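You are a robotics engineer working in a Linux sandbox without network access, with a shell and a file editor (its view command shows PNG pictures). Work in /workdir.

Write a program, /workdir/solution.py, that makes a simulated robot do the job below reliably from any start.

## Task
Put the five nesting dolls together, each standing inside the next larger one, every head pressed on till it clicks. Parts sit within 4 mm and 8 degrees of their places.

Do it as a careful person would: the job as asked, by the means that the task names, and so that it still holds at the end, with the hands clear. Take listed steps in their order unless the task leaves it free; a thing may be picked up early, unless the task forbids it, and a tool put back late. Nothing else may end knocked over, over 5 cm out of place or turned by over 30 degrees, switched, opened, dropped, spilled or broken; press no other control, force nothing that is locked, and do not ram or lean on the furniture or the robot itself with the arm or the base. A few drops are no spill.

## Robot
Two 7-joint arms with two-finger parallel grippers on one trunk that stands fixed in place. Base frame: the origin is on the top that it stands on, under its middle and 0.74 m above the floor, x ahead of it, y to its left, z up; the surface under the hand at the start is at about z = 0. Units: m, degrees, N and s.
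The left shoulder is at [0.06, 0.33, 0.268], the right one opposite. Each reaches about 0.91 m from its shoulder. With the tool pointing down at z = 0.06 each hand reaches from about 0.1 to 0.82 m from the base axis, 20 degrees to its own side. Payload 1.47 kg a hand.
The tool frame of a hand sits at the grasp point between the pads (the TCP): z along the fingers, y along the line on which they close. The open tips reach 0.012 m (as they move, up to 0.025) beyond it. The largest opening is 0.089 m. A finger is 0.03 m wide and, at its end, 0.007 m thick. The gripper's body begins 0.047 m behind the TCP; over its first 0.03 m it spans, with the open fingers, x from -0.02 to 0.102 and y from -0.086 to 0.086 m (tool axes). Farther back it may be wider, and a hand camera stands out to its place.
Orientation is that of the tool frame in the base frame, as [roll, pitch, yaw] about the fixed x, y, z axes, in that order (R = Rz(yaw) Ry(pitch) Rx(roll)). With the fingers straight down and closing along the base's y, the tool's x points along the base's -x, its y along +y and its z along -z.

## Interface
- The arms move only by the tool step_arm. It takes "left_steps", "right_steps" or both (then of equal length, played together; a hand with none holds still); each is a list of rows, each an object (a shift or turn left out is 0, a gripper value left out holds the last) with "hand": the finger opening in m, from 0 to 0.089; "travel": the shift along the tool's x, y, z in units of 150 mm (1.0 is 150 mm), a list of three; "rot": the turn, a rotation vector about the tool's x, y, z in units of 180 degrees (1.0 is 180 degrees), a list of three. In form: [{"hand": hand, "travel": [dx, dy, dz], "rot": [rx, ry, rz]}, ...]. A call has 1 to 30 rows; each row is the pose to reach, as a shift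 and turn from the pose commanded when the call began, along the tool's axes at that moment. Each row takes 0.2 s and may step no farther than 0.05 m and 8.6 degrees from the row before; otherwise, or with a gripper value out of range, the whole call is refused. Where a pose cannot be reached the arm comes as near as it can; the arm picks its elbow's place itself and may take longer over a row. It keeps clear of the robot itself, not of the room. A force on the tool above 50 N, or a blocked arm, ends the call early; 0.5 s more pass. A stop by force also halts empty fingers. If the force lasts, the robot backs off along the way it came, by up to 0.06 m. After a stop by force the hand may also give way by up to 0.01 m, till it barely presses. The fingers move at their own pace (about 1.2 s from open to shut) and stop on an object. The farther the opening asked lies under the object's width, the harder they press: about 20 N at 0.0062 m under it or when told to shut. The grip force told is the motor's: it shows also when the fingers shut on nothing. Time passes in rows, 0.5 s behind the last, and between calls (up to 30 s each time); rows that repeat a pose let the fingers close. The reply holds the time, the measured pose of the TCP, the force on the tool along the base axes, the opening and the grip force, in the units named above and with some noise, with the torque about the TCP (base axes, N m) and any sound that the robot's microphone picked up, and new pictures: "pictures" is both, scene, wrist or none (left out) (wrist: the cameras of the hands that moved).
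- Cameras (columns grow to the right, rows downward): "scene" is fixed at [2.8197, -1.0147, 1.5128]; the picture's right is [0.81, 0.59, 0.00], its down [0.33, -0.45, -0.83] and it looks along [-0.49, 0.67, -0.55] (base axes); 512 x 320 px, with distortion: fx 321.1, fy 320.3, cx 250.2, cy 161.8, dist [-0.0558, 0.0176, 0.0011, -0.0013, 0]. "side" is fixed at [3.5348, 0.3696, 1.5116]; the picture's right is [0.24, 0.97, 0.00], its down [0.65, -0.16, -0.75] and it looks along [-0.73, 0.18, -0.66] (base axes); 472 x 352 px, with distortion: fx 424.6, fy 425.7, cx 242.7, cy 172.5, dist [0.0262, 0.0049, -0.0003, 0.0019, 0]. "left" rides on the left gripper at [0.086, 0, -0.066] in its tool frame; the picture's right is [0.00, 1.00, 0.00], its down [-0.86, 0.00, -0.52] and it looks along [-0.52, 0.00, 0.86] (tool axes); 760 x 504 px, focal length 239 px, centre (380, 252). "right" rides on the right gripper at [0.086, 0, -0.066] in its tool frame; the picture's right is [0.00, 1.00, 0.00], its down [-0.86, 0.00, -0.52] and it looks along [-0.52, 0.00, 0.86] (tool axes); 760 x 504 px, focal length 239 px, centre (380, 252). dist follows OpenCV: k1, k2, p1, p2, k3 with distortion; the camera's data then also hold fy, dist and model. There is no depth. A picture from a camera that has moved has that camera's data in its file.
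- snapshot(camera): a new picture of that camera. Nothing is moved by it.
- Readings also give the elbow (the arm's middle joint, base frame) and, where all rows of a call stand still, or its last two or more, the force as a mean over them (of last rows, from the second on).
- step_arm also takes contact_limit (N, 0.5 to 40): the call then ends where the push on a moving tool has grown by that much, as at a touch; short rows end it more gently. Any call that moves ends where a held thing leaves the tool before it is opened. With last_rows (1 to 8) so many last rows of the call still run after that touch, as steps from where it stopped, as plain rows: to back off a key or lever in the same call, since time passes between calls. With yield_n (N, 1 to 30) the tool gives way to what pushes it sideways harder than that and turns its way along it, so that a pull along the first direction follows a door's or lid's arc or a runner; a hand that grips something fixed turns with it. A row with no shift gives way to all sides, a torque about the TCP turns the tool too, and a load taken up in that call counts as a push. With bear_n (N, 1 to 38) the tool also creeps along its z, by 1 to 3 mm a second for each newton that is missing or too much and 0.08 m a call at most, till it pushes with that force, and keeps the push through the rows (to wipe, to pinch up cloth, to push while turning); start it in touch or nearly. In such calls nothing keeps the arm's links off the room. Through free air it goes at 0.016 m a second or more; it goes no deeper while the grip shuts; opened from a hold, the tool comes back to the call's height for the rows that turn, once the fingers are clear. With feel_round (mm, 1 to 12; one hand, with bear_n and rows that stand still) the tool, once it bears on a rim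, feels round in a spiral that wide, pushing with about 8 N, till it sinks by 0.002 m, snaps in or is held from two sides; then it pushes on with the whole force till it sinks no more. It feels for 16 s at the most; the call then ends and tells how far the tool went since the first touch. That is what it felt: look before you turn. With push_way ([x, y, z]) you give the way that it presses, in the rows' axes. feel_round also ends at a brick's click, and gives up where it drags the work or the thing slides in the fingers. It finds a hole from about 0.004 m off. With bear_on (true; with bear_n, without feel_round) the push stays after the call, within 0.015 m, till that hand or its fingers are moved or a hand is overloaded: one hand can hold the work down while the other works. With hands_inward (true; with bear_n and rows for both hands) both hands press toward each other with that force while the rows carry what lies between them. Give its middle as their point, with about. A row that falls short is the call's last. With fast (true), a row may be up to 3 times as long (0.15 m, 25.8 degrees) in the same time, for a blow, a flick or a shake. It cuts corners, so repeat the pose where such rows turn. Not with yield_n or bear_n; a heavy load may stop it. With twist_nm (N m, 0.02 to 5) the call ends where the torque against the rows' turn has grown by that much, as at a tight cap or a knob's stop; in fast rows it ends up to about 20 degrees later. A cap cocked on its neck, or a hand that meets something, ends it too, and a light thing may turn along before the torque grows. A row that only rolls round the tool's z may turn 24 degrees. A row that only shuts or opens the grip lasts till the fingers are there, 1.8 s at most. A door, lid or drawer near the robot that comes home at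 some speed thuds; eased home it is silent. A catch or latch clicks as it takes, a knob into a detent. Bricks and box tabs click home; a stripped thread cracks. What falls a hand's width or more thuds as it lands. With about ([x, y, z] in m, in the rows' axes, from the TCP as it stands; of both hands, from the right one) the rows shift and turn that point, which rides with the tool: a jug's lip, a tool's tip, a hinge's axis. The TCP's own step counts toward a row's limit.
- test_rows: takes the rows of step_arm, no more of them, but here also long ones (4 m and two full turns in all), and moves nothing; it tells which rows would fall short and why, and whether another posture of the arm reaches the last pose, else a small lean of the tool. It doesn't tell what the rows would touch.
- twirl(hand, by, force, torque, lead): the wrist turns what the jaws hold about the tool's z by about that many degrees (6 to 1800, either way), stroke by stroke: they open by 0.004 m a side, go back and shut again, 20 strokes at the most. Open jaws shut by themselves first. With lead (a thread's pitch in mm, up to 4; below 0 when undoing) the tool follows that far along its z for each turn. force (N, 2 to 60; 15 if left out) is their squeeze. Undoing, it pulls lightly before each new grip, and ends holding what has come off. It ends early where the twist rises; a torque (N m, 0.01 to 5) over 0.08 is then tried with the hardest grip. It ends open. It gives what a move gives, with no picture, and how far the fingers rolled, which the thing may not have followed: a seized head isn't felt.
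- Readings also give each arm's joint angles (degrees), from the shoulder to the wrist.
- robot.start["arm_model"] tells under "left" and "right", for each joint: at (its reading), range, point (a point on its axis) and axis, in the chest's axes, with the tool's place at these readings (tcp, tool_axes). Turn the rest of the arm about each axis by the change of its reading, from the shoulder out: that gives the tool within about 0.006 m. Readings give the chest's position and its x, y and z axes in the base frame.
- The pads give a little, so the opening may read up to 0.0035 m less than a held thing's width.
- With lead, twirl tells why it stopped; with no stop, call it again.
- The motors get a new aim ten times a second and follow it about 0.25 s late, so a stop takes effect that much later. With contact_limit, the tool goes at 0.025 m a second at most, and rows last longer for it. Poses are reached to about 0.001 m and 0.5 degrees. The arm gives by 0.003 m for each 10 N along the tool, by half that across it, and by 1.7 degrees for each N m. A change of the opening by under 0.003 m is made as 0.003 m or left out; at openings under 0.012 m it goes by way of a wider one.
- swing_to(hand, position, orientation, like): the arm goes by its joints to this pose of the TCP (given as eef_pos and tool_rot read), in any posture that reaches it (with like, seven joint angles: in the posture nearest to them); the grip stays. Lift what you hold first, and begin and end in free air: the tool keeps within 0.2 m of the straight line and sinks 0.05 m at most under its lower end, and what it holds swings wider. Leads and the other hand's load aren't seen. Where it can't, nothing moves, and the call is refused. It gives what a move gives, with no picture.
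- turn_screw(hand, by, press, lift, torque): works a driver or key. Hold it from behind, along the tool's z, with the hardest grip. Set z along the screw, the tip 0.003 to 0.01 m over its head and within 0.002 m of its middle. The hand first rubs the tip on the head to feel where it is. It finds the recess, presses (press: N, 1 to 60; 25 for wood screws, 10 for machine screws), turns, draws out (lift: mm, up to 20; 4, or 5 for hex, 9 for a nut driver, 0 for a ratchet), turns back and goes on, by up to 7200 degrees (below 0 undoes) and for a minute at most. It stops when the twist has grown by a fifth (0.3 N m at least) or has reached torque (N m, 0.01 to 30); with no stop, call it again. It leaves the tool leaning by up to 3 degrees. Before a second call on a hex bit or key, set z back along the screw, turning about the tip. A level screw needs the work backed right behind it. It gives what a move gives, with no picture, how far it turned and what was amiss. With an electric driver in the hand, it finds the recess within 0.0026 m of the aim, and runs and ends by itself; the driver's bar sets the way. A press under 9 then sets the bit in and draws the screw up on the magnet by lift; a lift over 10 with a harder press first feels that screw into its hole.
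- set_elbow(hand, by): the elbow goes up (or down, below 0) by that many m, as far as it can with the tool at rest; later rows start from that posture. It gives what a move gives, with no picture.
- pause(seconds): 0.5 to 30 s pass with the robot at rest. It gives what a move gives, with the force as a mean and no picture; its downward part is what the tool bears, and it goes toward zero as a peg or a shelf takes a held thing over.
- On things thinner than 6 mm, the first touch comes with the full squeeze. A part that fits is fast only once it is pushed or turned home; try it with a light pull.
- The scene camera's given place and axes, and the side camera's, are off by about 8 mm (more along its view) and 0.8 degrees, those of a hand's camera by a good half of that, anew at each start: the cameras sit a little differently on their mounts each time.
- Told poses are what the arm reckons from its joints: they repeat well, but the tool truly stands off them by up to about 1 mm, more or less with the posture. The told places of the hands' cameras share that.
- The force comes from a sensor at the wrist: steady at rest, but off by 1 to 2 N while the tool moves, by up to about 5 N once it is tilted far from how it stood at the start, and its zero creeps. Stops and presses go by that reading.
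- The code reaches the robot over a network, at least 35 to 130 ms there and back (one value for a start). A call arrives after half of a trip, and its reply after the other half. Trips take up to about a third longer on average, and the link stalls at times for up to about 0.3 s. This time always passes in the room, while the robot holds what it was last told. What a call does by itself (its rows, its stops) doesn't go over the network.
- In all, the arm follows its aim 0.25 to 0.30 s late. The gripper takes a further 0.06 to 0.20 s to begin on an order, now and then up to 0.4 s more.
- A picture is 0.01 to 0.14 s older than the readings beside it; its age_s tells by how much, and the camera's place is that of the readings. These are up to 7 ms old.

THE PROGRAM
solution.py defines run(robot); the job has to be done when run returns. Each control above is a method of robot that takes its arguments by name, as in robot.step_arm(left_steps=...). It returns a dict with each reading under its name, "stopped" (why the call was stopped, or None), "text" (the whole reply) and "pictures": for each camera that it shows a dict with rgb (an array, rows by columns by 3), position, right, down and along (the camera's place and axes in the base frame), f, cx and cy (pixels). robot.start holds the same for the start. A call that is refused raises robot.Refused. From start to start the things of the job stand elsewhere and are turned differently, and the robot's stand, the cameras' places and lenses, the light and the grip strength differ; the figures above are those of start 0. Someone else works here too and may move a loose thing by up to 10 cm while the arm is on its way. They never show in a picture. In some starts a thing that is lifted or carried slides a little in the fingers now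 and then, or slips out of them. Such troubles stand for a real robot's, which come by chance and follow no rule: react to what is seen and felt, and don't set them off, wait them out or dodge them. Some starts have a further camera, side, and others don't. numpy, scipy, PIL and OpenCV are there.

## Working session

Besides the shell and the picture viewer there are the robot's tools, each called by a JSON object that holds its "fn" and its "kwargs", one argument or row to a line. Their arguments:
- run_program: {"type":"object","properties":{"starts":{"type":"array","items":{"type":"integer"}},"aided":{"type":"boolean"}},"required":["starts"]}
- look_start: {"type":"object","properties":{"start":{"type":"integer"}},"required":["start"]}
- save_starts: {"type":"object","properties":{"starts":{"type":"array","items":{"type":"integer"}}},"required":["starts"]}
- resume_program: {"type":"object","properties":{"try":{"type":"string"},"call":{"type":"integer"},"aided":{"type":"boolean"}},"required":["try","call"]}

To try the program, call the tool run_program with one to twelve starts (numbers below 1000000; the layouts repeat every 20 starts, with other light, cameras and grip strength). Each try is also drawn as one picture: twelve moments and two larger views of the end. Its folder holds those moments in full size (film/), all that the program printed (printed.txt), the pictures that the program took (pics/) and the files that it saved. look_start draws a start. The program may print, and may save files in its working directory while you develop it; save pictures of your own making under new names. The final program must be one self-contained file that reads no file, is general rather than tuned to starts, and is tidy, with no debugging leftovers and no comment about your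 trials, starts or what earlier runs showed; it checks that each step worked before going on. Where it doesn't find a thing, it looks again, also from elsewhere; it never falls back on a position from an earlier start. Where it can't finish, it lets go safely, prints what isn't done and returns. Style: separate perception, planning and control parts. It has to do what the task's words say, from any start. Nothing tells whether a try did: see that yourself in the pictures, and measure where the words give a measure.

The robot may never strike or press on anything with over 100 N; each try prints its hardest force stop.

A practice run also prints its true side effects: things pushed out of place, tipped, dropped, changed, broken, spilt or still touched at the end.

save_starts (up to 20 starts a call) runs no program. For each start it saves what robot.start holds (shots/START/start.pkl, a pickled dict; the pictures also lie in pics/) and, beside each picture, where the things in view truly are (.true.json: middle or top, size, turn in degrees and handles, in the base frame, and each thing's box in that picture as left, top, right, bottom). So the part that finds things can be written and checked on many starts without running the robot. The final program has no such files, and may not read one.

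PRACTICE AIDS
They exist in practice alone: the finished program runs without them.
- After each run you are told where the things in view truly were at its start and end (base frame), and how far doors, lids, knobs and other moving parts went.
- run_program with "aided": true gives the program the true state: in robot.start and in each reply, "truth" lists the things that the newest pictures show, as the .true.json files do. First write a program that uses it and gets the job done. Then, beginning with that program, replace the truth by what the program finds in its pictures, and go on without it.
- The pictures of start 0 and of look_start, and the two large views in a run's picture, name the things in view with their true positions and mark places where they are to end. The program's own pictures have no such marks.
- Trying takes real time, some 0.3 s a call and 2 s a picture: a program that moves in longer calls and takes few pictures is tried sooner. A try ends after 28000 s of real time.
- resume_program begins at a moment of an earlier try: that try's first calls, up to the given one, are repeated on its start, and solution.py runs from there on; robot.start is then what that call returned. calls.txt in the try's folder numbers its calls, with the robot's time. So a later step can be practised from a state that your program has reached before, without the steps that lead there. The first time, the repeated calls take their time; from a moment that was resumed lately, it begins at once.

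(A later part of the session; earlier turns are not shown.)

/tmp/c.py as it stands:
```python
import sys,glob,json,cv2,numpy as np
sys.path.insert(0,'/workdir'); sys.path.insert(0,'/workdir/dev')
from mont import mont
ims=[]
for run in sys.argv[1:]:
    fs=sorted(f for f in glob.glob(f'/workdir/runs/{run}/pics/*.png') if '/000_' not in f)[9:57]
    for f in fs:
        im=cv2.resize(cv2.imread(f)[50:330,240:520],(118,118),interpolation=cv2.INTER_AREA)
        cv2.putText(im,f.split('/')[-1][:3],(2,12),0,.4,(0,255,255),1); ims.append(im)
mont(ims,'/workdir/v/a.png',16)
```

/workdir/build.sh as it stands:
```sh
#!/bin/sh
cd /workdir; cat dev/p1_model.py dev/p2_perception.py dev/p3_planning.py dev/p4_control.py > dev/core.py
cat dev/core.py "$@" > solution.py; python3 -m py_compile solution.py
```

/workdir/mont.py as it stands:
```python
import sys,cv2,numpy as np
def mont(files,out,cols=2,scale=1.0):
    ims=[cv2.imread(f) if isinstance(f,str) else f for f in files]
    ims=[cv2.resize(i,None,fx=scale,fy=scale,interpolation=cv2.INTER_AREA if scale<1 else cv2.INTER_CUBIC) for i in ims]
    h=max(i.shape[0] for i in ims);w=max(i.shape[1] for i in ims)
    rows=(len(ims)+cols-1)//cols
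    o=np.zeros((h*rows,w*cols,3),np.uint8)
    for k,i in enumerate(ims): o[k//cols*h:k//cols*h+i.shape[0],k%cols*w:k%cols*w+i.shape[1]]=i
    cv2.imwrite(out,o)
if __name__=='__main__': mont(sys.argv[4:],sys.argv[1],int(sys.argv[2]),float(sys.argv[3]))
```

{"fn": "run_program", "kwargs": {
  "starts": [807277,130730,241951,352172,463393,574614,685835,796056,918498,129719],
  "aided": true
}}

```text
start 807277: the program ran to its end; ended at 638 s after 442 calls; force stops 0; side effects: none; picture: runs/033_start807277/film.png
truly, at the start (base frame, m): red doll skirt middle [0.322, -0.054, 0.036], turned 175.0 degrees; blue doll skirt middle [0.136, -0.174, 0.029], turned 148.0 degrees; green doll skirt middle [0.471, 0.21, 0.017], turned 99.0 degrees; yellow doll skirt middle [0.255, -0.131, 0.02], turned -140.0 degrees; orange baby doll middle [0.364, -0.119, 0.022], turned 10.0 degrees; green doll head middle [0.274, -0.196, 0.027], turned -168.0 degrees; blue doll head middle [0.442, 0.039, 0.034], turned 171.0 degrees; red doll head middle [0.555, 0.014, 0.039], turned -112.0 degrees; brown work board middle [0.308, -0.039, 0.004], turned 45.0 degrees
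truly, at the end (base frame, m): red doll skirt middle [0.322, -0.055, 0.036], turned 176.0 degrees; green doll skirt middle [0.322, -0.055, 0.032], turned 74.0 degrees; green doll head middle [0.322, -0.055, 0.064], turned -130.0 degrees; blue doll head middle [0.322, -0.055, 0.078], turned 137.0 degrees; red doll head middle [0.322, -0.055, 0.095], turned -141.0 degrees; brown work board middle [0.308, -0.039, 0.004], turned 45.0 degrees
Looking again: the yellow head slipped out of the fingers.
Looking again: the yellow doll slipped out of the fingers.
Looking again: the yellow doll slipped out of the fingers.
Looking again: the green doll slipped out of the fingers.
All five dolls are nested and every head has clicked on.

start 130730: the program ran to its end; ended at 540 s after 377 calls; force stops 0; side effects: none; picture: runs/033_start130730/film.png
truly, at the start (base frame, m): red doll skirt middle [0.352, 0.004, 0.036], turned 27.0 degrees; blue doll skirt middle [0.226, -0.088, 0.029], turned 106.0 degrees; green doll skirt middle [0.575, 0.245, 0.017], turned 168.0 degrees; yellow doll skirt middle [0.339, -0.136, 0.02], turned 107.0 degrees; orange baby doll middle [0.37, -0.098, 0.022], turned -63.0 degrees; yellow doll head middle [0.485, -0.028, 0.019], turned -127.0 degrees; green doll head middle [0.294, -0.056, 0.027], turned 134.0 degrees; blue doll head middle [0.429, 0.115, 0.034], turned 65.0 degrees; red doll head middle [0.667, 0.085, 0.036], turned -153.0 degrees; brown work board middle [0.378, 0.032, 0.004], turned 45.0 degrees
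truly, at the end (base frame, m): red doll skirt middle [0.352, 0.004, 0.036], turned 27.0 degrees; blue doll skirt middle [0.352, 0.004, 0.033], turned 137.0 degrees; blue doll head middle [0.352, 0.004, 0.078], turned 51.0 degrees; red doll head middle [0.352, 0.004, 0.095], turned 180.0 degrees; brown work board middle [0.378, 0.032, 0.004], turned 45.0 degrees
Looking again: the yellow doll slipped out of the fingers.
All five dolls are nested and every head has clicked on.

start 241951: the program ran to its end; ended at 784 s after 528 calls; force stops 0; side effects: none; picture: runs/033_start241951/film.png
truly, at the start (base frame, m): red doll skirt middle [0.499, -0.024, 0.033], turned 65.0 degrees; blue doll skirt middle [0.301, -0.018, 0.029], turned -130.0 degrees; green doll skirt middle [0.577, 0.181, 0.024], turned -150.0 degrees; yellow doll skirt middle [0.386, -0.102, 0.02], turned 120.0 degrees; orange baby doll middle [0.443, 0.029, 0.022], turned -173.0 degrees; yellow doll head middle [0.395, -0.033, 0.021], turned -142.0 degrees; green doll head middle [0.289, -0.189, 0.027], turned 165.0 degrees; blue doll head middle [0.421, 0.145, 0.034], turned 55.0 degrees; red doll head middle [0.616, 0.067, 0.039], turned -101.0 degrees; brown work board middle [0.378, 0.032, 0.004], turned 45.0 degrees
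truly, at the end (base frame, m): red doll skirt middle [0.461, 0.012, 0.036], turned 66.0 degrees; blue doll skirt middle [0.462, 0.01, 0.033], turned -117.0 degrees; green doll head middle [0.461, 0.01, 0.064], turned -121.0 degrees; blue doll head middle [0.462, 0.01, 0.078], turned 38.0 degrees; red doll head middle [0.461, 0.012, 0.095], turned -117.0 degrees; brown work board middle [0.378, 0.032, 0.004], turned 45.0 degrees
Looking again: the yellow doll slipped out of the fingers.
Looking again: the green head slipped out of the fingers.
Looking again: the green head slipped out of the fingers.
Looking again: the green head slipped out of the fingers.
All five dolls are nested and every head has clicked on.

start 352172: the program ran to its end; ended at 578 s after 400 calls; force stops 0; side effects: none; picture: runs/033_start352172/film.png
truly, at the start (base frame, m): red doll skirt middle [0.263, 0.006, 0.036], turned -20.0 degrees; blue doll skirt middle [0.354, -0.074, 0.029], turned -23.0 degrees; green doll skirt middle [0.136, 0.207, 0.021], turned 111.0 degrees; yellow doll skirt middle [0.206, 0.109, 0.02], turned 128.0 degrees; orange baby doll middle [0.269, 0.146, 0.022], turned -113.0 degrees; yellow doll head middle [0.47, -0.041, 0.021], turned -32.0 degrees; green doll head middle [0.551, -0.114, 0.023], turned -85.0 degrees; blue doll head middle [0.328, 0.078, 0.034], turned -129.0 degrees; red doll head middle [0.209, 0.25, 0.039], turned -138.0 degrees; brown work board middle [0.286, -0.011, 0.004], turned 135.0 degrees
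truly, at the end (base frame, m): red doll skirt middle [0.262, 0.006, 0.036], turned -19.0 degrees; blue doll skirt middle [0.263, 0.006, 0.033], turned -9.0 degrees; green doll skirt middle [0.263, 0.007, 0.032], turned 47.0 degrees; yellow doll skirt middle [0.261, 0.005, 0.032], turned 130.0 degrees; orange baby doll middle [0.26, 0.004, 0.038], turned -88.0 degrees; yellow doll head middle [0.261, 0.005, 0.053], turned 16.0 degrees; green doll head middle [0.263, 0.007, 0.064], turned -14.0 degrees; blue doll head middle [0.263, 0.006, 0.078], turned -131.0 degrees; red doll head middle [0.262, 0.006, 0.095], turned -154.0 degrees; brown work board middle [0.286, -0.011, 0.004], turned 135.0 degrees
Looking again: the green skirt slipped out of the fingers.
Looking again: the green doll slipped out of the fingers.
All five dolls are nested and every head has clicked on.

start 463393: the program ran to its end; ended at 645 s after 461 calls; force stops 0; side effects: none; picture: runs/033_start463393/film.png
truly, at the start (base frame, m): red doll skirt middle [0.403, -0.092, 0.036], turned 171.0 degrees; blue doll skirt middle [0.491, -0.301, 0.029], turned 135.0 degrees; green doll skirt middle [0.285, 0.15, 0.021], turned -10.0 degrees; yellow doll skirt middle [0.549, -0.161, 0.02], turned 23.0 degrees; orange baby doll middle [0.477, -0.143, 0.022], turned -136.0 degrees; yellow doll head middle [0.44, -0.207, 0.021], turned -128.0 degrees; green doll head middle [0.553, -0.252, 0.027], turned -29.0 degrees; blue doll head middle [0.373, 0.049, 0.034], turned -60.0 degrees; red doll head middle [0.249, 0.035, 0.043], turned 107.0 degrees; brown work board middle [0.392, -0.117, 0.004], turned 135.0 degrees
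truly, at the end (base frame, m): red doll skirt middle [0.403, -0.092, 0.036], turned 171.0 degrees; blue doll skirt middle [0.403, -0.092, 0.033], turned 166.0 degrees; green doll skirt middle [0.402, -0.093, 0.032], turned -45.0 degrees; yellow doll skirt middle [0.401, -0.093, 0.032], turned 38.0 degrees; orange baby doll middle [0.402, -0.092, 0.038], turned -103.0 degrees; yellow doll head middle [0.401, -0.093, 0.053], turned -113.0 degrees; green doll head middle [0.402, -0.093, 0.064], turned -14.0 degrees; blue doll head middle [0.403, -0.092, 0.078], turned -79.0 degrees; red doll head middle [0.403, -0.092, 0.095], turned 97.0 degrees; brown work board middle [0.392, -0.117, 0.004], turned 135.0 degrees
Looking again: the green skirt slipped out of the fingers.
Looking again: the blue head slipped out of the fingers.
Looking again: the blue head slipped out of the fingers.
Looking again: the red head slipped out of the fingers.
All five dolls are nested and every head has clicked on.

start 574614: the program ran to its end; ended at 665 s after 465 calls; force stops 0; side effects: none; picture: runs/033_start574614/film.png
truly, at the start (base frame, m): red doll skirt middle [0.323, -0.056, 0.036], turned -142.0 degrees; blue doll skirt middle [0.458, -0.012, 0.027], turned 160.0 degrees; green doll skirt middle [0.283, 0.159, 0.022], turned 146.0 degrees; yellow doll skirt middle [0.487, -0.079, 0.02], turned 171.0 degrees; orange baby doll middle [0.258, -0.005, 0.022], turned 54.0 degrees; yellow doll head middle [0.596, -0.212, 0.018], turned 129.0 degrees; green doll head middle [0.534, -0.187, 0.027], turned 160.0 degrees; blue doll head middle [0.469, -0.153, 0.034], turned 38.0 degrees; red doll head middle [0.247, 0.069, 0.043], turned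 -33.0 degrees; brown work board middle [0.357, -0.081, 0.004], turned 135.0 degrees
truly, at the end (base frame, m): red doll skirt middle [0.323, -0.056, 0.036], turned -142.0 degrees; blue doll skirt middle [0.324, -0.057, 0.033], turned 162.0 degrees; green doll skirt middle [0.324, -0.056, 0.032], turned 133.0 degrees; yellow doll skirt middle [0.324, -0.057, 0.032], turned -173.0 degrees; orange baby doll middle [0.323, -0.056, 0.038], turned 14.0 degrees; yellow doll head middle [0.324, -0.057, 0.053], turned 160.0 degrees; green doll head middle [0.324, -0.056, 0.064], turned -179.0 degrees; blue doll head middle [0.324, -0.057, 0.078], turned 55.0 degrees; red doll head middle [0.323, -0.056, 0.095], turned -48.0 degrees; brown work board middle [0.357, -0.081, 0.004], turned 135.0 degrees
Looking again: the orange doll slipped out of the fingers.
Looking again: the orange doll slipped out of the fingers.
Looking again: the yellow head slipped out of the fingers.
Looking again: the green head slipped out of the fingers.
All five dolls are nested and every head has clicked on.

start 685835: the program ran to its end; ended at 514 s after 361 calls; force stops 0; side effects: none; picture: runs/033_start685835/film.png
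truly, at the start (base frame, m): red doll skirt middle [0.4, -0.091, 0.036], turned 42.0 degrees; blue doll skirt middle [0.308, -0.069, 0.029], turned 171.0 degrees; green doll skirt middle [0.484, 0.246, 0.024], turned 161.0 degrees; yellow doll skirt middle [0.17, -0.129, 0.016], turned 36.0 degrees; orange baby doll middle [0.415, 0.012, 0.022], turned -88.0 degrees; yellow doll head middle [0.417, 0.092, 0.021], turned 11.0 degrees; green doll head middle [0.318, -0.194, 0.026], turned 64.0 degrees; blue doll head middle [0.465, 0.149, 0.034], turned -92.0 degrees; red doll head middle [0.657, 0.168, 0.036], turned -104.0 degrees; brown work board middle [0.378, 0.032, 0.004], turned 45.0 degrees
truly, at the end (base frame, m): red doll skirt middle [0.393, -0.059, 0.036], turned 42.0 degrees; blue doll skirt middle [0.394, -0.06, 0.033], turned -174.0 degrees; green doll skirt middle [0.394, -0.06, 0.032], turned 138.0 degrees; yellow doll skirt middle [0.393, -0.06, 0.032], turned 91.0 degrees; orange baby doll middle [0.394, -0.06, 0.038], turned -82.0 degrees; yellow doll head middle [0.393, -0.06, 0.053], turned 4.0 degrees; green doll head middle [0.394, -0.06, 0.064], turned 87.0 degrees; blue doll head middle [0.394, -0.06, 0.078], turned -107.0 degrees; red doll head middle [0.393, -0.059, 0.095], turned -134.0 degrees; brown work board middle [0.378, 0.032, 0.004], turned 45.0 degrees
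Looking again: the green doll slipped out of the fingers.
All five dolls are nested and every head has clicked on.

start 796056: the program ran to its end; ended at 704 s after 483 calls; force stops 0; side effects: none; picture: runs/033_start796056/film.png
truly, at the start (base frame, m): red doll skirt middle [0.206, -0.083, 0.036], turned 141.0 degrees; blue doll skirt middle [0.453, -0.357, 0.027], turned 27.0 degrees; green doll skirt middle [0.175, 0.051, 0.024], turned 155.0 degrees; yellow doll skirt middle [0.327, -0.209, 0.02], turned 142.0 degrees; orange baby doll middle [0.37, -0.12, 0.022], turned -5.0 degrees; yellow doll head middle [0.39, -0.238, 0.021], turned 41.0 degrees; green doll head middle [0.47, -0.243, 0.027], turned -27.0 degrees; blue doll head middle [0.274, 0.006, 0.034], turned 28.0 degrees; red doll head middle [0.11, -0.011, 0.043], turned -119.0 degrees; brown work board middle [0.286, -0.152, 0.004], turned 135.0 degrees
truly, at the end (base frame, m): red doll skirt middle [0.206, -0.082, 0.036], turned 141.0 degrees; blue doll skirt middle [0.206, -0.081, 0.033], turned 103.0 degrees; green doll skirt middle [0.206, -0.082, 0.032], turned 132.0 degrees; yellow doll skirt middle [0.206, -0.081, 0.032], turned 151.0 degrees; orange baby doll middle [0.206, -0.081, 0.038], turned -7.0 degrees; yellow doll head middle [0.206, -0.081, 0.053], turned 60.0 degrees; green doll head middle [0.206, -0.082, 0.064], turned 25.0 degrees; blue doll head middle [0.206, -0.081, 0.078], turned 28.0 degrees; red doll head middle [0.206, -0.082, 0.095], turned -59.0 degrees; brown work board middle [0.286, -0.152, 0.004], turned 135.0 degrees
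Looking again: things have moved round the orange doll.
Looking again: the yellow head slipped out of the fingers.
Looking again: the yellow doll slipped out of the fingers.
Looking again: the yellow doll slipped out of the fingers.
Looking again: the green doll slipped out of the fingers.
All five dolls are nested and every head has clicked on.

start 918498: the program ran to its end; ended at 531 s after 389 calls; force stops 0; side effects: none; picture: runs/033_start918498/film.png
truly, at the start (base frame, m): red doll skirt middle [0.393, -0.095, 0.036], turned 78.0 degrees; blue doll skirt middle [0.565, -0.313, 0.027], turned 39.0 degrees; green doll skirt middle [0.321, 0.106, 0.024], turned 144.0 degrees; yellow doll skirt middle [0.496, -0.243, 0.02], turned -90.0 degrees; orange baby doll middle [0.444, 0.005, 0.015], turned -124.0 degrees; yellow doll head middle [0.451, -0.188, 0.021], turned -65.0 degrees; green doll head middle [0.494, -0.079, 0.027], turned -133.0 degrees; blue doll head middle [0.32, 0.01, 0.034], turned -27.0 degrees; red doll head middle [0.209, -0.018, 0.043], turned 120.0 degrees; brown work board middle [0.392, -0.117, 0.004], turned 135.0 degrees
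truly, at the end (base frame, m): red doll skirt middle [0.393, -0.095, 0.036], turned 73.0 degrees; blue doll skirt middle [0.392, -0.095, 0.033], turned 70.0 degrees; green doll skirt middle [0.391, -0.095, 0.032], turned 110.0 degrees; yellow doll skirt middle [0.391, -0.095, 0.032], turned -80.0 degrees; orange baby doll middle [0.391, -0.095, 0.038], turned -141.0 degrees; yellow doll head middle [0.391, -0.095, 0.053], turned -50.0 degrees; green doll head middle [0.391, -0.095, 0.064], turned -139.0 degrees; blue doll head middle [0.392, -0.095, 0.078], turned -61.0 degrees; red doll head middle [0.393, -0.095, 0.095], turned 76.0 degrees; brown work board middle [0.392, -0.117, 0.004], turned 135.0 degrees
Looking again: the red head slipped out of the fingers.
All five dolls are nested and every head has clicked on.

start 129719: the program ran to its end; ended at 1210 s after 685 calls; force stops 0; side effects: doll green on the floor; doll green head on the floor; doll yellow on the floor; doll yellow head on the floor; doll orange on the floor; picture: runs/033_start129719/film.png
truly, at the start (base frame, m): red doll skirt middle [0.289, 0.096, 0.036], turned 154.0 degrees; blue doll skirt middle [0.555, -0.128, 0.029], turned -87.0 degrees; yellow doll skirt middle [0.525, -0.23, 0.02], turned 2.0 degrees; orange baby doll middle [0.402, -0.115, 0.022], turned -50.0 degrees; yellow doll head middle [0.58, -0.209, 0.021], turned 148.0 degrees; green doll head middle [0.298, -0.013, 0.027], turned -113.0 degrees; blue doll head middle [0.397, -0.018, 0.034], turned -73.0 degrees; red doll head middle [0.198, 0.066, 0.043], turned 130.0 degrees; brown work board middle [0.357, -0.081, 0.004], turned 135.0 degrees
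truly, at the end (base frame, m): red doll skirt middle [0.289, 0.096, 0.036], turned 154.0 degrees; blue doll skirt middle [0.536, -0.146, 0.029], turned -87.0 degrees; yellow doll skirt middle [0.663, 0.113, -0.723], turned -149.0 degrees; orange baby doll middle [0.658, 0.121, -0.725], turned 57.0 degrees; yellow doll head middle [0.652, 0.132, -0.722], turned 27.0 degrees; green doll head middle [0.646, 0.14, -0.719], turned 33.0 degrees; blue doll head middle [0.397, -0.018, 0.034], turned -73.0 degrees; red doll head middle [0.198, 0.066, 0.043], turned 130.0 degrees; brown work board middle [0.357, -0.081, 0.004], turned 135.0 degrees
Looking again: the yellow doll slipped out of the fingers.
Looking again: the yellow doll slipped out of the fingers.
Looking again: the green doll slipped out of the fingers.
Looking again: the green doll slipped out of the fingers.
Looking again: not found: green doll.
Looking again: not found: green doll.
Looking again: not found: green doll.
Looking again: not found: green doll.
Looking again: not found: green doll.
Looking again: not found: green doll.
Looking again: not found: green doll.
Looking again: not found: green doll.
Looking again: not found: green doll.
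Not done: the blue doll isn't filled and closed, the red doll isn't filled and closed.
```

```bash
cd /workdir; ./build.sh; grep -v "^        \(red\|blue\)" runs/033_start129719/log.txt | sed 's/  */ /g' | awk '/inspect green doll/{f=1} f' | head -48 | cut -c1-200; for d in runs/033_*; do grep -H "!!" $d/log.txt | grep -v "slipped\|All five\|not found: green"; done
```

```text
#266 inspect green doll
#272 find_one -> green doll[204. -36.2 41.9] t0.0 (err[ 0. -0.2 0.4] T0)
#273 pick green doll[204. -36.2 41.9] t0.0 (err[ 0. -0.2 0.4] T0) grip(p0 foot[ 0. 0. 72.1]) <[204. -36.2 79.5] h60 l0>
#280 stand_in blue skirt
INJECT drop [0.5012, -0.1338, 0.141]
!! Looking again: the green doll slipped out of the fingers.
#286 recover
#291 survey
#300 find_all -> missing []#0 board <[357.7 -79.6 7. ] h135 l0>
 green doll[470.4 -82.3 26.5] t89.8 (err[ 1. -0.6 0.6] T90)
#300 use right
#300 inspect blue skirt
#306 find_one -> blue skirt[ 535.6 -146.4 29.4] t0.0 (err[-0.4 -0.4 0.4] T0)
#308 inspect green doll
#314 find_one -> green doll[470. -82.2 26.6] t88.0 (err[ 0.6 -0.3 1.1] T90)
#314 relocate green doll
#314 use right
#314 inspect green doll
#316 pick green doll[470. -82.2 26.6] t88.0 (err[ 0.6 -0.3 1.1] T90) grip(p45 foot[-13.9 0. 30. ]) <[473.8 -82.6 37.9] h173 l43>
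#324 put_down []#19
INJECT drop [0.4653, -0.0834, 0.0642]
#329 t472.0 [0.4455, -0.0858, 0.0867] F [0.3, 1.2, -1.0] w 0.0501 0.0 ['heard: thud'] [35, 4, -2, 144, -112, 17, 22]
!! Looking again: the green doll slipped out of the fingers.
#330 recover
#335 survey
#344 find_all -> missing [green doll]#1 board <[357.8 -79.9 7. ] h135 l0>
#356 find_all -> missing [green doll]#1 board <[358.1 -79.6 7. ] h135 l0>
#370 find_all -> missing [green doll]#1 board <[357.5 -80. 7. ] h135 l0>
!! Looking again: not found: green doll.
#370 recover
#374 survey
#383 find_all -> missing [green doll]#1 board <[357.6 -79.8 7. ] h135 l0>
#395 find_all -> missing [green doll]#1 board <[358. -79.7 7. ] h135 l0>
#409 find_all -> missing [green doll]#1 board <[357.4 -80. 7. ] h135 l0>
!! Looking again: not found: green doll.
#409 recover
#413 survey
#422 find_all -> missing [green doll]#1 board <[357.7 -79.8 7. ] h135 l0>
#434 find_all -> missing [green doll]#1 board <[358.1 -79.5 7. ] h135 l0>
#448 find_all -> missing [green doll]#1 board <[357.5 -79.9 7. ] h135 l0>
!! Looking again: not found: green doll.
#448 recover
#452 survey
#461 find_all -> missing [green doll]#1 board <[357.6 -79.8 7. ] h135 l0>
#473 find_all -> missing [green doll]#1 board <[358. -79.7 7. ] h135 l0>
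#487 find_all -> missing [green doll]#1 board <[357.4 -80. 7. ] h135 l0>
!! Looking again: not found: green doll.
#487 recover
runs/033_start129719/log.txt:!! Not done: the blue doll isn't filled and closed, the red doll isn't filled and closed.
runs/033_start796056/log.txt:!! Looking again: things have moved round the orange doll.
```

View /workdir/runs/033_start129719/film.png

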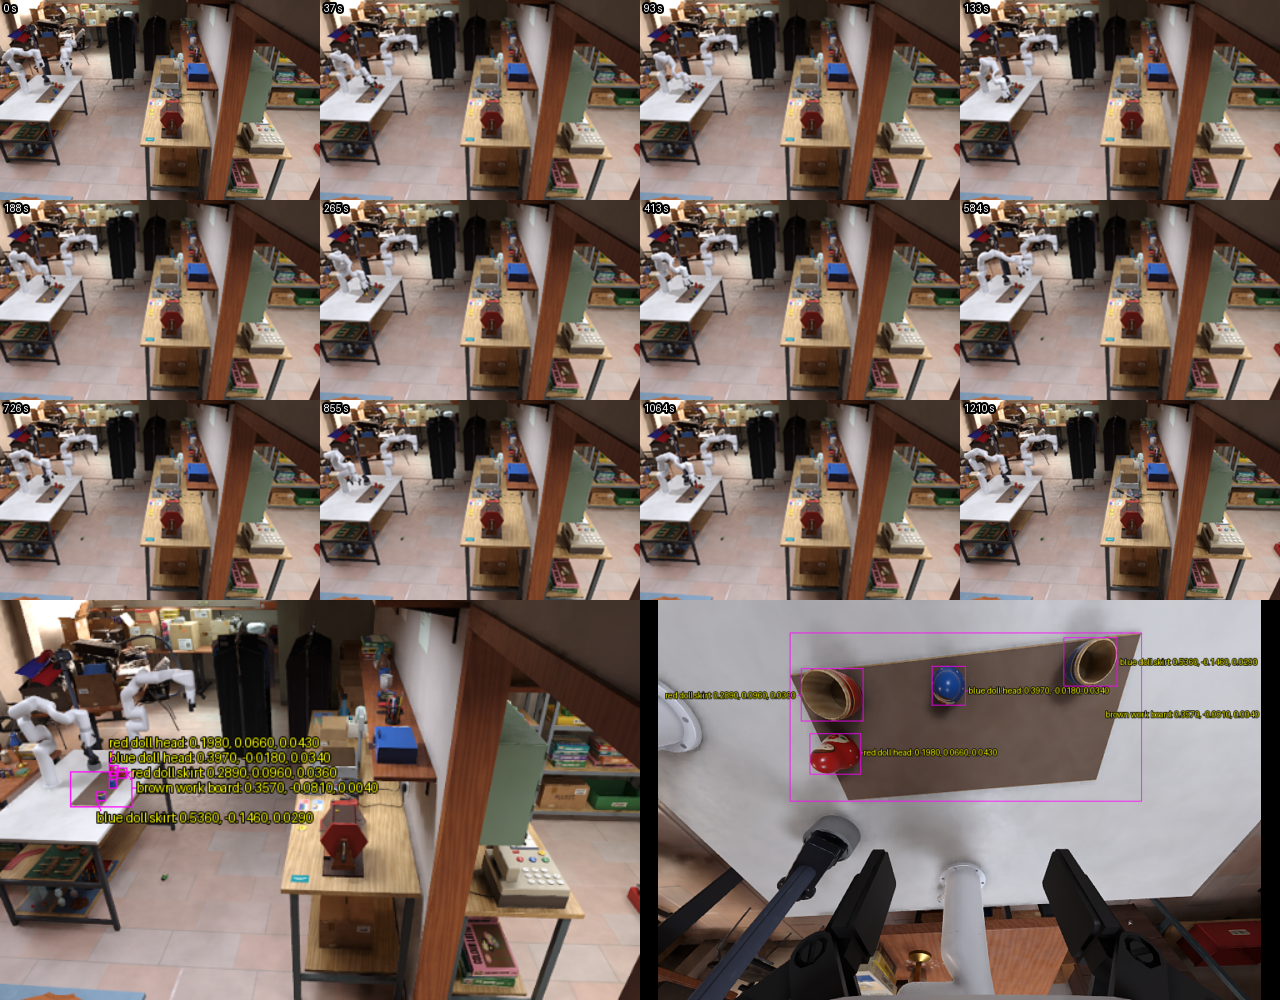

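```bash
cd /workdir && ./build.sh && cmp solution.py dev/final_v5.py && awk 'length>120' solution.py; grep -n -i "truth\|open(\|pickle\|dbg\|debug\|trial\|TODO" solution.py; python3 -m pyflakes solution.py 2>/dev/null; md5sum solution.py
```

```text
de4cbf999ed959509dcafe949f6fa5c6  solution.py
```

{"fn": "run_program", "kwargs": {
  "starts": [310000,420021,530042,640063,750084,860105,970126,180147,290168,300189]
}}

```text
start 310000: the program ran to its end; ended at 546 s after 365 calls; force stops 0; side effects: none; picture: runs/034_start310000/film.png
truly, at the start (base frame, m): red doll skirt middle [0.424, -0.115, 0.036], turned -128.0 degrees; blue doll skirt middle [0.515, -0.23, 0.029], turned 115.0 degrees; green doll skirt middle [0.17, 0.17, 0.017], turned -95.0 degrees; yellow doll skirt middle [0.466, 0.003, 0.014], turned 140.0 degrees; orange baby doll middle [0.323, 0.084, 0.022], turned 116.0 degrees; yellow doll head middle [0.363, -0.079, 0.021], turned 30.0 degrees; green doll head middle [0.55, -0.129, 0.027], turned 40.0 degrees; blue doll head middle [0.27, -0.007, 0.034], turned -84.0 degrees; red doll head middle [0.109, 0.052, 0.04], turned -61.0 degrees; brown work board middle [0.357, -0.081, 0.004], turned 135.0 degrees
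truly, at the end (base frame, m): red doll skirt middle [0.424, -0.115, 0.036], turned -129.0 degrees; blue doll skirt middle [0.423, -0.115, 0.033], turned 130.0 degrees; green doll skirt middle [0.424, -0.115, 0.032], turned -141.0 degrees; yellow doll skirt middle [0.424, -0.116, 0.032], turned 133.0 degrees; orange baby doll middle [0.424, -0.116, 0.038], turned 81.0 degrees; yellow doll head middle [0.424, -0.116, 0.053], turned 54.0 degrees; green doll head middle [0.424, -0.115, 0.064], turned 54.0 degrees; blue doll head middle [0.423, -0.115, 0.078], turned -108.0 degrees; red doll head middle [0.424, -0.115, 0.095], turned -73.0 degrees; brown work board middle [0.357, -0.081, 0.004], turned 135.0 degrees
Looking again: the red head slipped out of the fingers.
All five dolls are nested and every head has clicked on.

start 420021: the program ran to its end; ended at 552 s after 372 calls; force stops 0; side effects: none; picture: runs/034_start420021/film.png
truly, at the start (base frame, m): red doll skirt middle [0.478, -0.033, 0.034], turned -18.0 degrees; blue doll skirt middle [0.577, -0.263, 0.029], turned -99.0 degrees; green doll skirt middle [0.288, 0.123, 0.024], turned -47.0 degrees; yellow doll skirt middle [0.406, -0.156, 0.02], turned -158.0 degrees; orange baby doll middle [0.528, -0.103, 0.022], turned -112.0 degrees; yellow doll head middle [0.642, -0.195, 0.018], turned -135.0 degrees; green doll head middle [0.477, -0.202, 0.027], turned -155.0 degrees; blue doll head middle [0.293, -0.047, 0.034], turned -87.0 degrees; red doll head middle [0.133, 0.096, 0.036], turned 53.0 degrees; brown work board middle [0.392, -0.117, 0.004], turned 135.0 degrees
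truly, at the end (base frame, m): red doll skirt middle [0.445, -0.065, 0.036], turned -30.0 degrees; blue doll skirt middle [0.446, -0.065, 0.033], turned -69.0 degrees; green doll skirt middle [0.446, -0.065, 0.032], turned -74.0 degrees; yellow doll skirt middle [0.446, -0.065, 0.032], turned -157.0 degrees; orange baby doll middle [0.445, -0.065, 0.038], turned -104.0 degrees; yellow doll head middle [0.446, -0.065, 0.053], turned -119.0 degrees; green doll head middle [0.446, -0.065, 0.064], turned -134.0 degrees; blue doll head middle [0.446, -0.065, 0.078], turned -104.0 degrees; red doll head middle [0.445, -0.065, 0.095], turned 9.0 degrees; brown work board middle [0.392, -0.117, 0.004], turned 135.0 degrees
All five dolls are nested and every head has clicked on.

start 530042: the program ran to its end; ended at 434 s after 302 calls; force stops 0; side effects: none; picture: runs/034_start530042/film.png
truly, at the start (base frame, m): red doll skirt middle [0.365, -0.115, 0.036], turned 8.0 degrees; blue doll skirt middle [0.431, -0.228, 0.029], turned -135.0 degrees; green doll skirt middle [0.134, -0.014, 0.024], turned 111.0 degrees; yellow doll skirt middle [0.265, 0.003, 0.02], turned 35.0 degrees; orange baby doll middle [0.274, -0.085, 0.022], turned 129.0 degrees; yellow doll head middle [0.416, -0.063, 0.021], turned 64.0 degrees; green doll head middle [0.557, -0.219, 0.027], turned -147.0 degrees; blue doll head middle [0.228, -0.048, 0.034], turned 65.0 degrees; red doll head middle [0.277, 0.11, 0.04], turned 61.0 degrees; brown work board middle [0.322, -0.117, 0.004], turned 135.0 degrees
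truly, at the end (base frame, m): red doll skirt middle [0.365, -0.114, 0.036], turned 8.0 degrees; blue doll skirt middle [0.366, -0.115, 0.033], turned -120.0 degrees; green doll skirt middle [0.365, -0.114, 0.032], turned 127.0 degrees; yellow doll skirt middle [0.365, -0.114, 0.032], turned 6.0 degrees; orange baby doll middle [0.365, -0.113, 0.038], turned 113.0 degrees; yellow doll head middle [0.365, -0.114, 0.053], turned 65.0 degrees; green doll head middle [0.365, -0.114, 0.064], turned -132.0 degrees; blue doll head middle [0.366, -0.115, 0.078], turned 36.0 degrees; red doll head middle [0.365, -0.114, 0.095], turned 30.0 degrees; brown work board middle [0.322, -0.117, 0.004], turned 135.0 degrees
All five dolls are nested and every head has clicked on.

start 640063: the program ran to its end; ended at 514 s after 361 calls; force stops 0; side effects: none; picture: runs/034_start640063/film.png
truly, at the start (base frame, m): red doll skirt middle [0.337, -0.015, 0.036], turned -67.0 degrees; blue doll skirt middle [0.413, -0.168, 0.029], turned -114.0 degrees; yellow doll skirt middle [0.33, 0.114, 0.016], turned 85.0 degrees; orange baby doll middle [0.38, -0.061, 0.022], turned 130.0 degrees; yellow doll head middle [0.36, -0.129, 0.021], turned 41.0 degrees; green doll head middle [0.505, -0.062, 0.025], turned -49.0 degrees; blue doll head middle [0.242, 0.086, 0.034], turned -90.0 degrees; red doll head middle [0.138, 0.053, 0.043], turned 120.0 degrees; brown work board middle [0.322, -0.046, 0.004], turned 135.0 degrees
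truly, at the end (base frame, m): red doll skirt middle [0.338, -0.014, 0.036], turned -67.0 degrees; blue doll skirt middle [0.339, -0.015, 0.033], turned -100.0 degrees; yellow doll skirt middle [0.339, -0.014, 0.032], turned 67.0 degrees; orange baby doll middle [0.339, -0.014, 0.038], turned 166.0 degrees; yellow doll head middle [0.339, -0.014, 0.053], turned 101.0 degrees; green doll head middle [0.339, -0.013, 0.064], turned -33.0 degrees; blue doll head middle [0.339, -0.015, 0.078], turned -106.0 degrees; red doll head middle [0.338, -0.014, 0.095], turned 120.0 degrees; brown work board middle [0.322, -0.046, 0.004], turned 135.0 degrees
Looking again: the orange doll slipped out of the fingers.
All five dolls are nested and every head has clicked on.

start 750084: the program ran to its end; ended at 442 s after 304 calls; force stops 0; side effects: none; picture: runs/034_start750084/film.png
truly, at the start (base frame, m): red doll skirt middle [0.321, 0.013, 0.036], turned 79.0 degrees; blue doll skirt middle [0.491, -0.301, 0.029], turned 135.0 degrees; green doll skirt middle [0.348, 0.216, 0.017], turned 155.0 degrees; yellow doll skirt middle [0.467, -0.146, 0.02], turned -77.0 degrees; orange baby doll middle [0.383, -0.045, 0.022], turned 169.0 degrees; yellow doll head middle [0.594, -0.28, 0.019], turned 22.0 degrees; green doll head middle [0.592, -0.151, 0.026], turned 133.0 degrees; blue doll head middle [0.279, -0.074, 0.034], turned 145.0 degrees; red doll head middle [0.119, 0.006, 0.036], turned 145.0 degrees; brown work board middle [0.392, -0.117, 0.004], turned 135.0 degrees
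truly, at the end (base frame, m): red doll skirt middle [0.322, 0.013, 0.036], turned 82.0 degrees; blue doll skirt middle [0.322, 0.014, 0.033], turned -162.0 degrees; green doll skirt middle [0.322, 0.014, 0.032], turned 159.0 degrees; yellow doll skirt middle [0.322, 0.014, 0.032], turned -43.0 degrees; orange baby doll middle [0.322, 0.014, 0.038], turned -169.0 degrees; yellow doll head middle [0.322, 0.014, 0.053], turned 79.0 degrees; green doll head middle [0.322, 0.014, 0.064], turned 168.0 degrees; blue doll head middle [0.322, 0.014, 0.078], turned 167.0 degrees; red doll head middle [0.322, 0.013, 0.095], turned -167.0 degrees; brown work board middle [0.392, -0.117, 0.004], turned 135.0 degrees
All five dolls are nested and every head has clicked on.

start 860105: the program ran to its end; ended at 477 s after 312 calls; force stops 0; side effects: none; picture: runs/034_start860105/film.png
truly, at the start (base frame, m): red doll skirt middle [0.349, -0.006, 0.036], turned -115.0 degrees; blue doll skirt middle [0.194, -0.067, 0.029], turned 45.0 degrees; green doll skirt middle [0.657, 0.176, 0.017], turned -10.0 degrees; yellow doll skirt middle [0.292, -0.052, 0.02], turned -179.0 degrees; orange baby doll middle [0.425, -0.034, 0.022], turned 126.0 degrees; yellow doll head middle [0.41, 0.101, 0.021], turned 180.0 degrees; green doll head middle [0.275, -0.232, 0.023], turned 20.0 degrees; blue doll head middle [0.468, 0.067, 0.034], turned -152.0 degrees; red doll head middle [0.525, 0.14, 0.043], turned 4.0 degrees; brown work board middle [0.378, 0.032, 0.004], turned 45.0 degrees
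truly, at the end (base frame, m): red doll skirt middle [0.349, -0.006, 0.036], turned -116.0 degrees; blue doll skirt middle [0.349, -0.007, 0.033], turned 74.0 degrees; red doll head middle [0.349, -0.006, 0.095], turned -28.0 degrees; brown work board middle [0.378, 0.032, 0.004], turned 45.0 degrees
All five dolls are nested and every head has clicked on.

start 970126: the program ran to its end; ended at 500 s after 331 calls; force stops 0; side effects: none; picture: runs/034_start970126/film.png
truly, at the start (base frame, m): red doll skirt middle [0.412, -0.1, 0.036], turned 7.0 degrees; blue doll skirt middle [0.456, -0.336, 0.029], turned 135.0 degrees; green doll skirt middle [0.259, 0.071, 0.024], turned 171.0 degrees; yellow doll skirt middle [0.601, -0.204, 0.014], turned -40.0 degrees; orange baby doll middle [0.286, -0.016, 0.022], turned -39.0 degrees; yellow doll head middle [0.551, -0.287, 0.021], turned 119.0 degrees; green doll head middle [0.329, 0.02, 0.027], turned 121.0 degrees; blue doll head middle [0.244, -0.11, 0.034], turned 145.0 degrees; red doll head middle [0.13, 0.011, 0.039], turned -127.0 degrees; brown work board middle [0.357, -0.152, 0.004], turned 135.0 degrees
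truly, at the end (base frame, m): red doll skirt middle [0.412, -0.1, 0.036], turned 7.0 degrees; blue doll skirt middle [0.413, -0.1, 0.033], turned 165.0 degrees; green doll skirt middle [0.413, -0.099, 0.032], turned 141.0 degrees; yellow doll skirt middle [0.412, -0.099, 0.032], turned -44.0 degrees; orange baby doll middle [0.412, -0.1, 0.038], turned -72.0 degrees; yellow doll head middle [0.412, -0.099, 0.053], turned 150.0 degrees; green doll head middle [0.413, -0.099, 0.064], turned 92.0 degrees; blue doll head middle [0.413, -0.1, 0.078], turned 136.0 degrees; red doll head middle [0.412, -0.1, 0.095], turned -106.0 degrees; brown work board middle [0.357, -0.152, 0.004], turned 135.0 degrees
All five dolls are nested and every head has clicked on.

start 180147: the program ran to its end; ended at 623 s after 461 calls; force stops 0; side effects: none; picture: runs/034_start180147/film.png
truly, at the start (base frame, m): red doll skirt middle [0.316, 0.049, 0.036], turned -17.0 degrees; blue doll skirt middle [0.395, -0.15, 0.029], turned 32.0 degrees; green doll skirt middle [0.202, 0.224, 0.024], turned -100.0 degrees; yellow doll skirt middle [0.261, -0.004, 0.02], turned -156.0 degrees; orange baby doll middle [0.302, 0.174, 0.009], turned 138.0 degrees; yellow doll head middle [0.439, -0.033, 0.021], turned -133.0 degrees; green doll head middle [0.339, -0.096, 0.027], turned 10.0 degrees; blue doll head middle [0.198, 0.076, 0.034], turned 67.0 degrees; red doll head middle [0.06, 0.191, 0.036], turned -126.0 degrees; brown work board middle [0.286, -0.011, 0.004], turned 135.0 degrees
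truly, at the end (base frame, m): red doll skirt middle [0.317, 0.049, 0.036], turned -16.0 degrees; blue doll skirt middle [0.317, 0.049, 0.033], turned 63.0 degrees; green doll skirt middle [0.316, 0.049, 0.032], turned -116.0 degrees; yellow doll skirt middle [0.315, 0.048, 0.032], turned -157.0 degrees; orange baby doll middle [0.315, 0.047, 0.038], turned -88.0 degrees; yellow doll head middle [0.315, 0.048, 0.053], turned -118.0 degrees; green doll head middle [0.316, 0.049, 0.064], turned 24.0 degrees; blue doll head middle [0.317, 0.049, 0.078], turned 51.0 degrees; red doll head middle [0.317, 0.049, 0.095], turned 155.0 degrees; brown work board middle [0.286, -0.011, 0.004], turned 135.0 degrees
Looking again: the red head slipped out of the fingers.
All five dolls are nested and every head has clicked on.

start 290168: the program ran to its end; ended at 493 s after 340 calls; force stops 0; side effects: none; picture: runs/034_start290168/film.png
truly, at the start (base frame, m): red doll skirt middle [0.43, -0.113, 0.036], turned 50.0 degrees; blue doll skirt middle [0.58, -0.193, 0.029], turned -81.0 degrees; green doll skirt middle [0.186, 0.111, 0.017], turned 107.0 degrees; yellow doll skirt middle [0.491, -0.198, 0.02], turned 112.0 degrees; orange baby doll middle [0.314, -0.003, 0.022], turned -89.0 degrees; yellow doll head middle [0.573, -0.301, 0.019], turned 6.0 degrees; green doll head middle [0.534, -0.244, 0.027], turned -133.0 degrees; blue doll head middle [0.386, 0.059, 0.033], turned -47.0 degrees; red doll head middle [0.329, 0.118, 0.041], turned 48.0 degrees; brown work board middle [0.392, -0.117, 0.004], turned 135.0 degrees
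truly, at the end (base frame, m): red doll skirt middle [0.43, -0.113, 0.036], turned 50.0 degrees; blue doll skirt middle [0.43, -0.113, 0.033], turned -66.0 degrees; green doll skirt middle [0.43, -0.114, 0.032], turned 61.0 degrees; yellow doll skirt middle [0.43, -0.114, 0.032], turned 125.0 degrees; orange baby doll middle [0.43, -0.114, 0.038], turned -106.0 degrees; yellow doll head middle [0.43, -0.114, 0.053], turned 33.0 degrees; green doll head middle [0.43, -0.114, 0.064], turned -119.0 degrees; blue doll head middle [0.43, -0.113, 0.078], turned -60.0 degrees; red doll head middle [0.43, -0.113, 0.095], turned 15.0 degrees; brown work board middle [0.392, -0.117, 0.004], turned 135.0 degrees
Looking again: the orange doll slipped out of the fingers.
All five dolls are nested and every head has clicked on.

start 300189: the program ran to its end; ended at 623 s after 413 calls; force stops 0; side effects: none; picture: runs/034_start300189/film.png
truly, at the start (base frame, m): red doll skirt middle [0.499, 0.036, 0.036], turned 158.0 degrees; blue doll skirt middle [0.194, -0.067, 0.029], turned 45.0 degrees; green doll skirt middle [0.677, 0.194, 0.017], turned -31.0 degrees; yellow doll skirt middle [0.379, -0.048, 0.02], turned 3.0 degrees; orange baby doll middle [0.343, -0.081, 0.022], turned 97.0 degrees; yellow doll head middle [0.407, -0.129, 0.011], turned 30.0 degrees; green doll head middle [0.203, -0.168, 0.024], turned 145.0 degrees; blue doll head middle [0.431, 0.086, 0.034], turned 62.0 degrees; red doll head middle [0.549, 0.13, 0.043], turned 145.0 degrees; brown work board middle [0.378, 0.032, 0.004], turned 45.0 degrees
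truly, at the end (base frame, m): red doll skirt middle [0.5, 0.036, 0.036], turned 158.0 degrees; blue doll skirt middle [0.5, 0.036, 0.033], turned 91.0 degrees; green doll head middle [0.5, 0.036, 0.064], turned 89.0 degrees; blue doll head middle [0.5, 0.036, 0.078], turned 65.0 degrees; red doll head middle [0.5, 0.036, 0.095], turned 134.0 degrees; brown work board middle [0.378, 0.032, 0.004], turned 45.0 degrees
Looking again: the green head slipped out of the fingers.
All five dolls are nested and every head has clicked on.
```

```bash
cd /workdir && ./py /tmp/c.py 034_start640063 034_start860105 034_start300189
```

```text
(no output)
```

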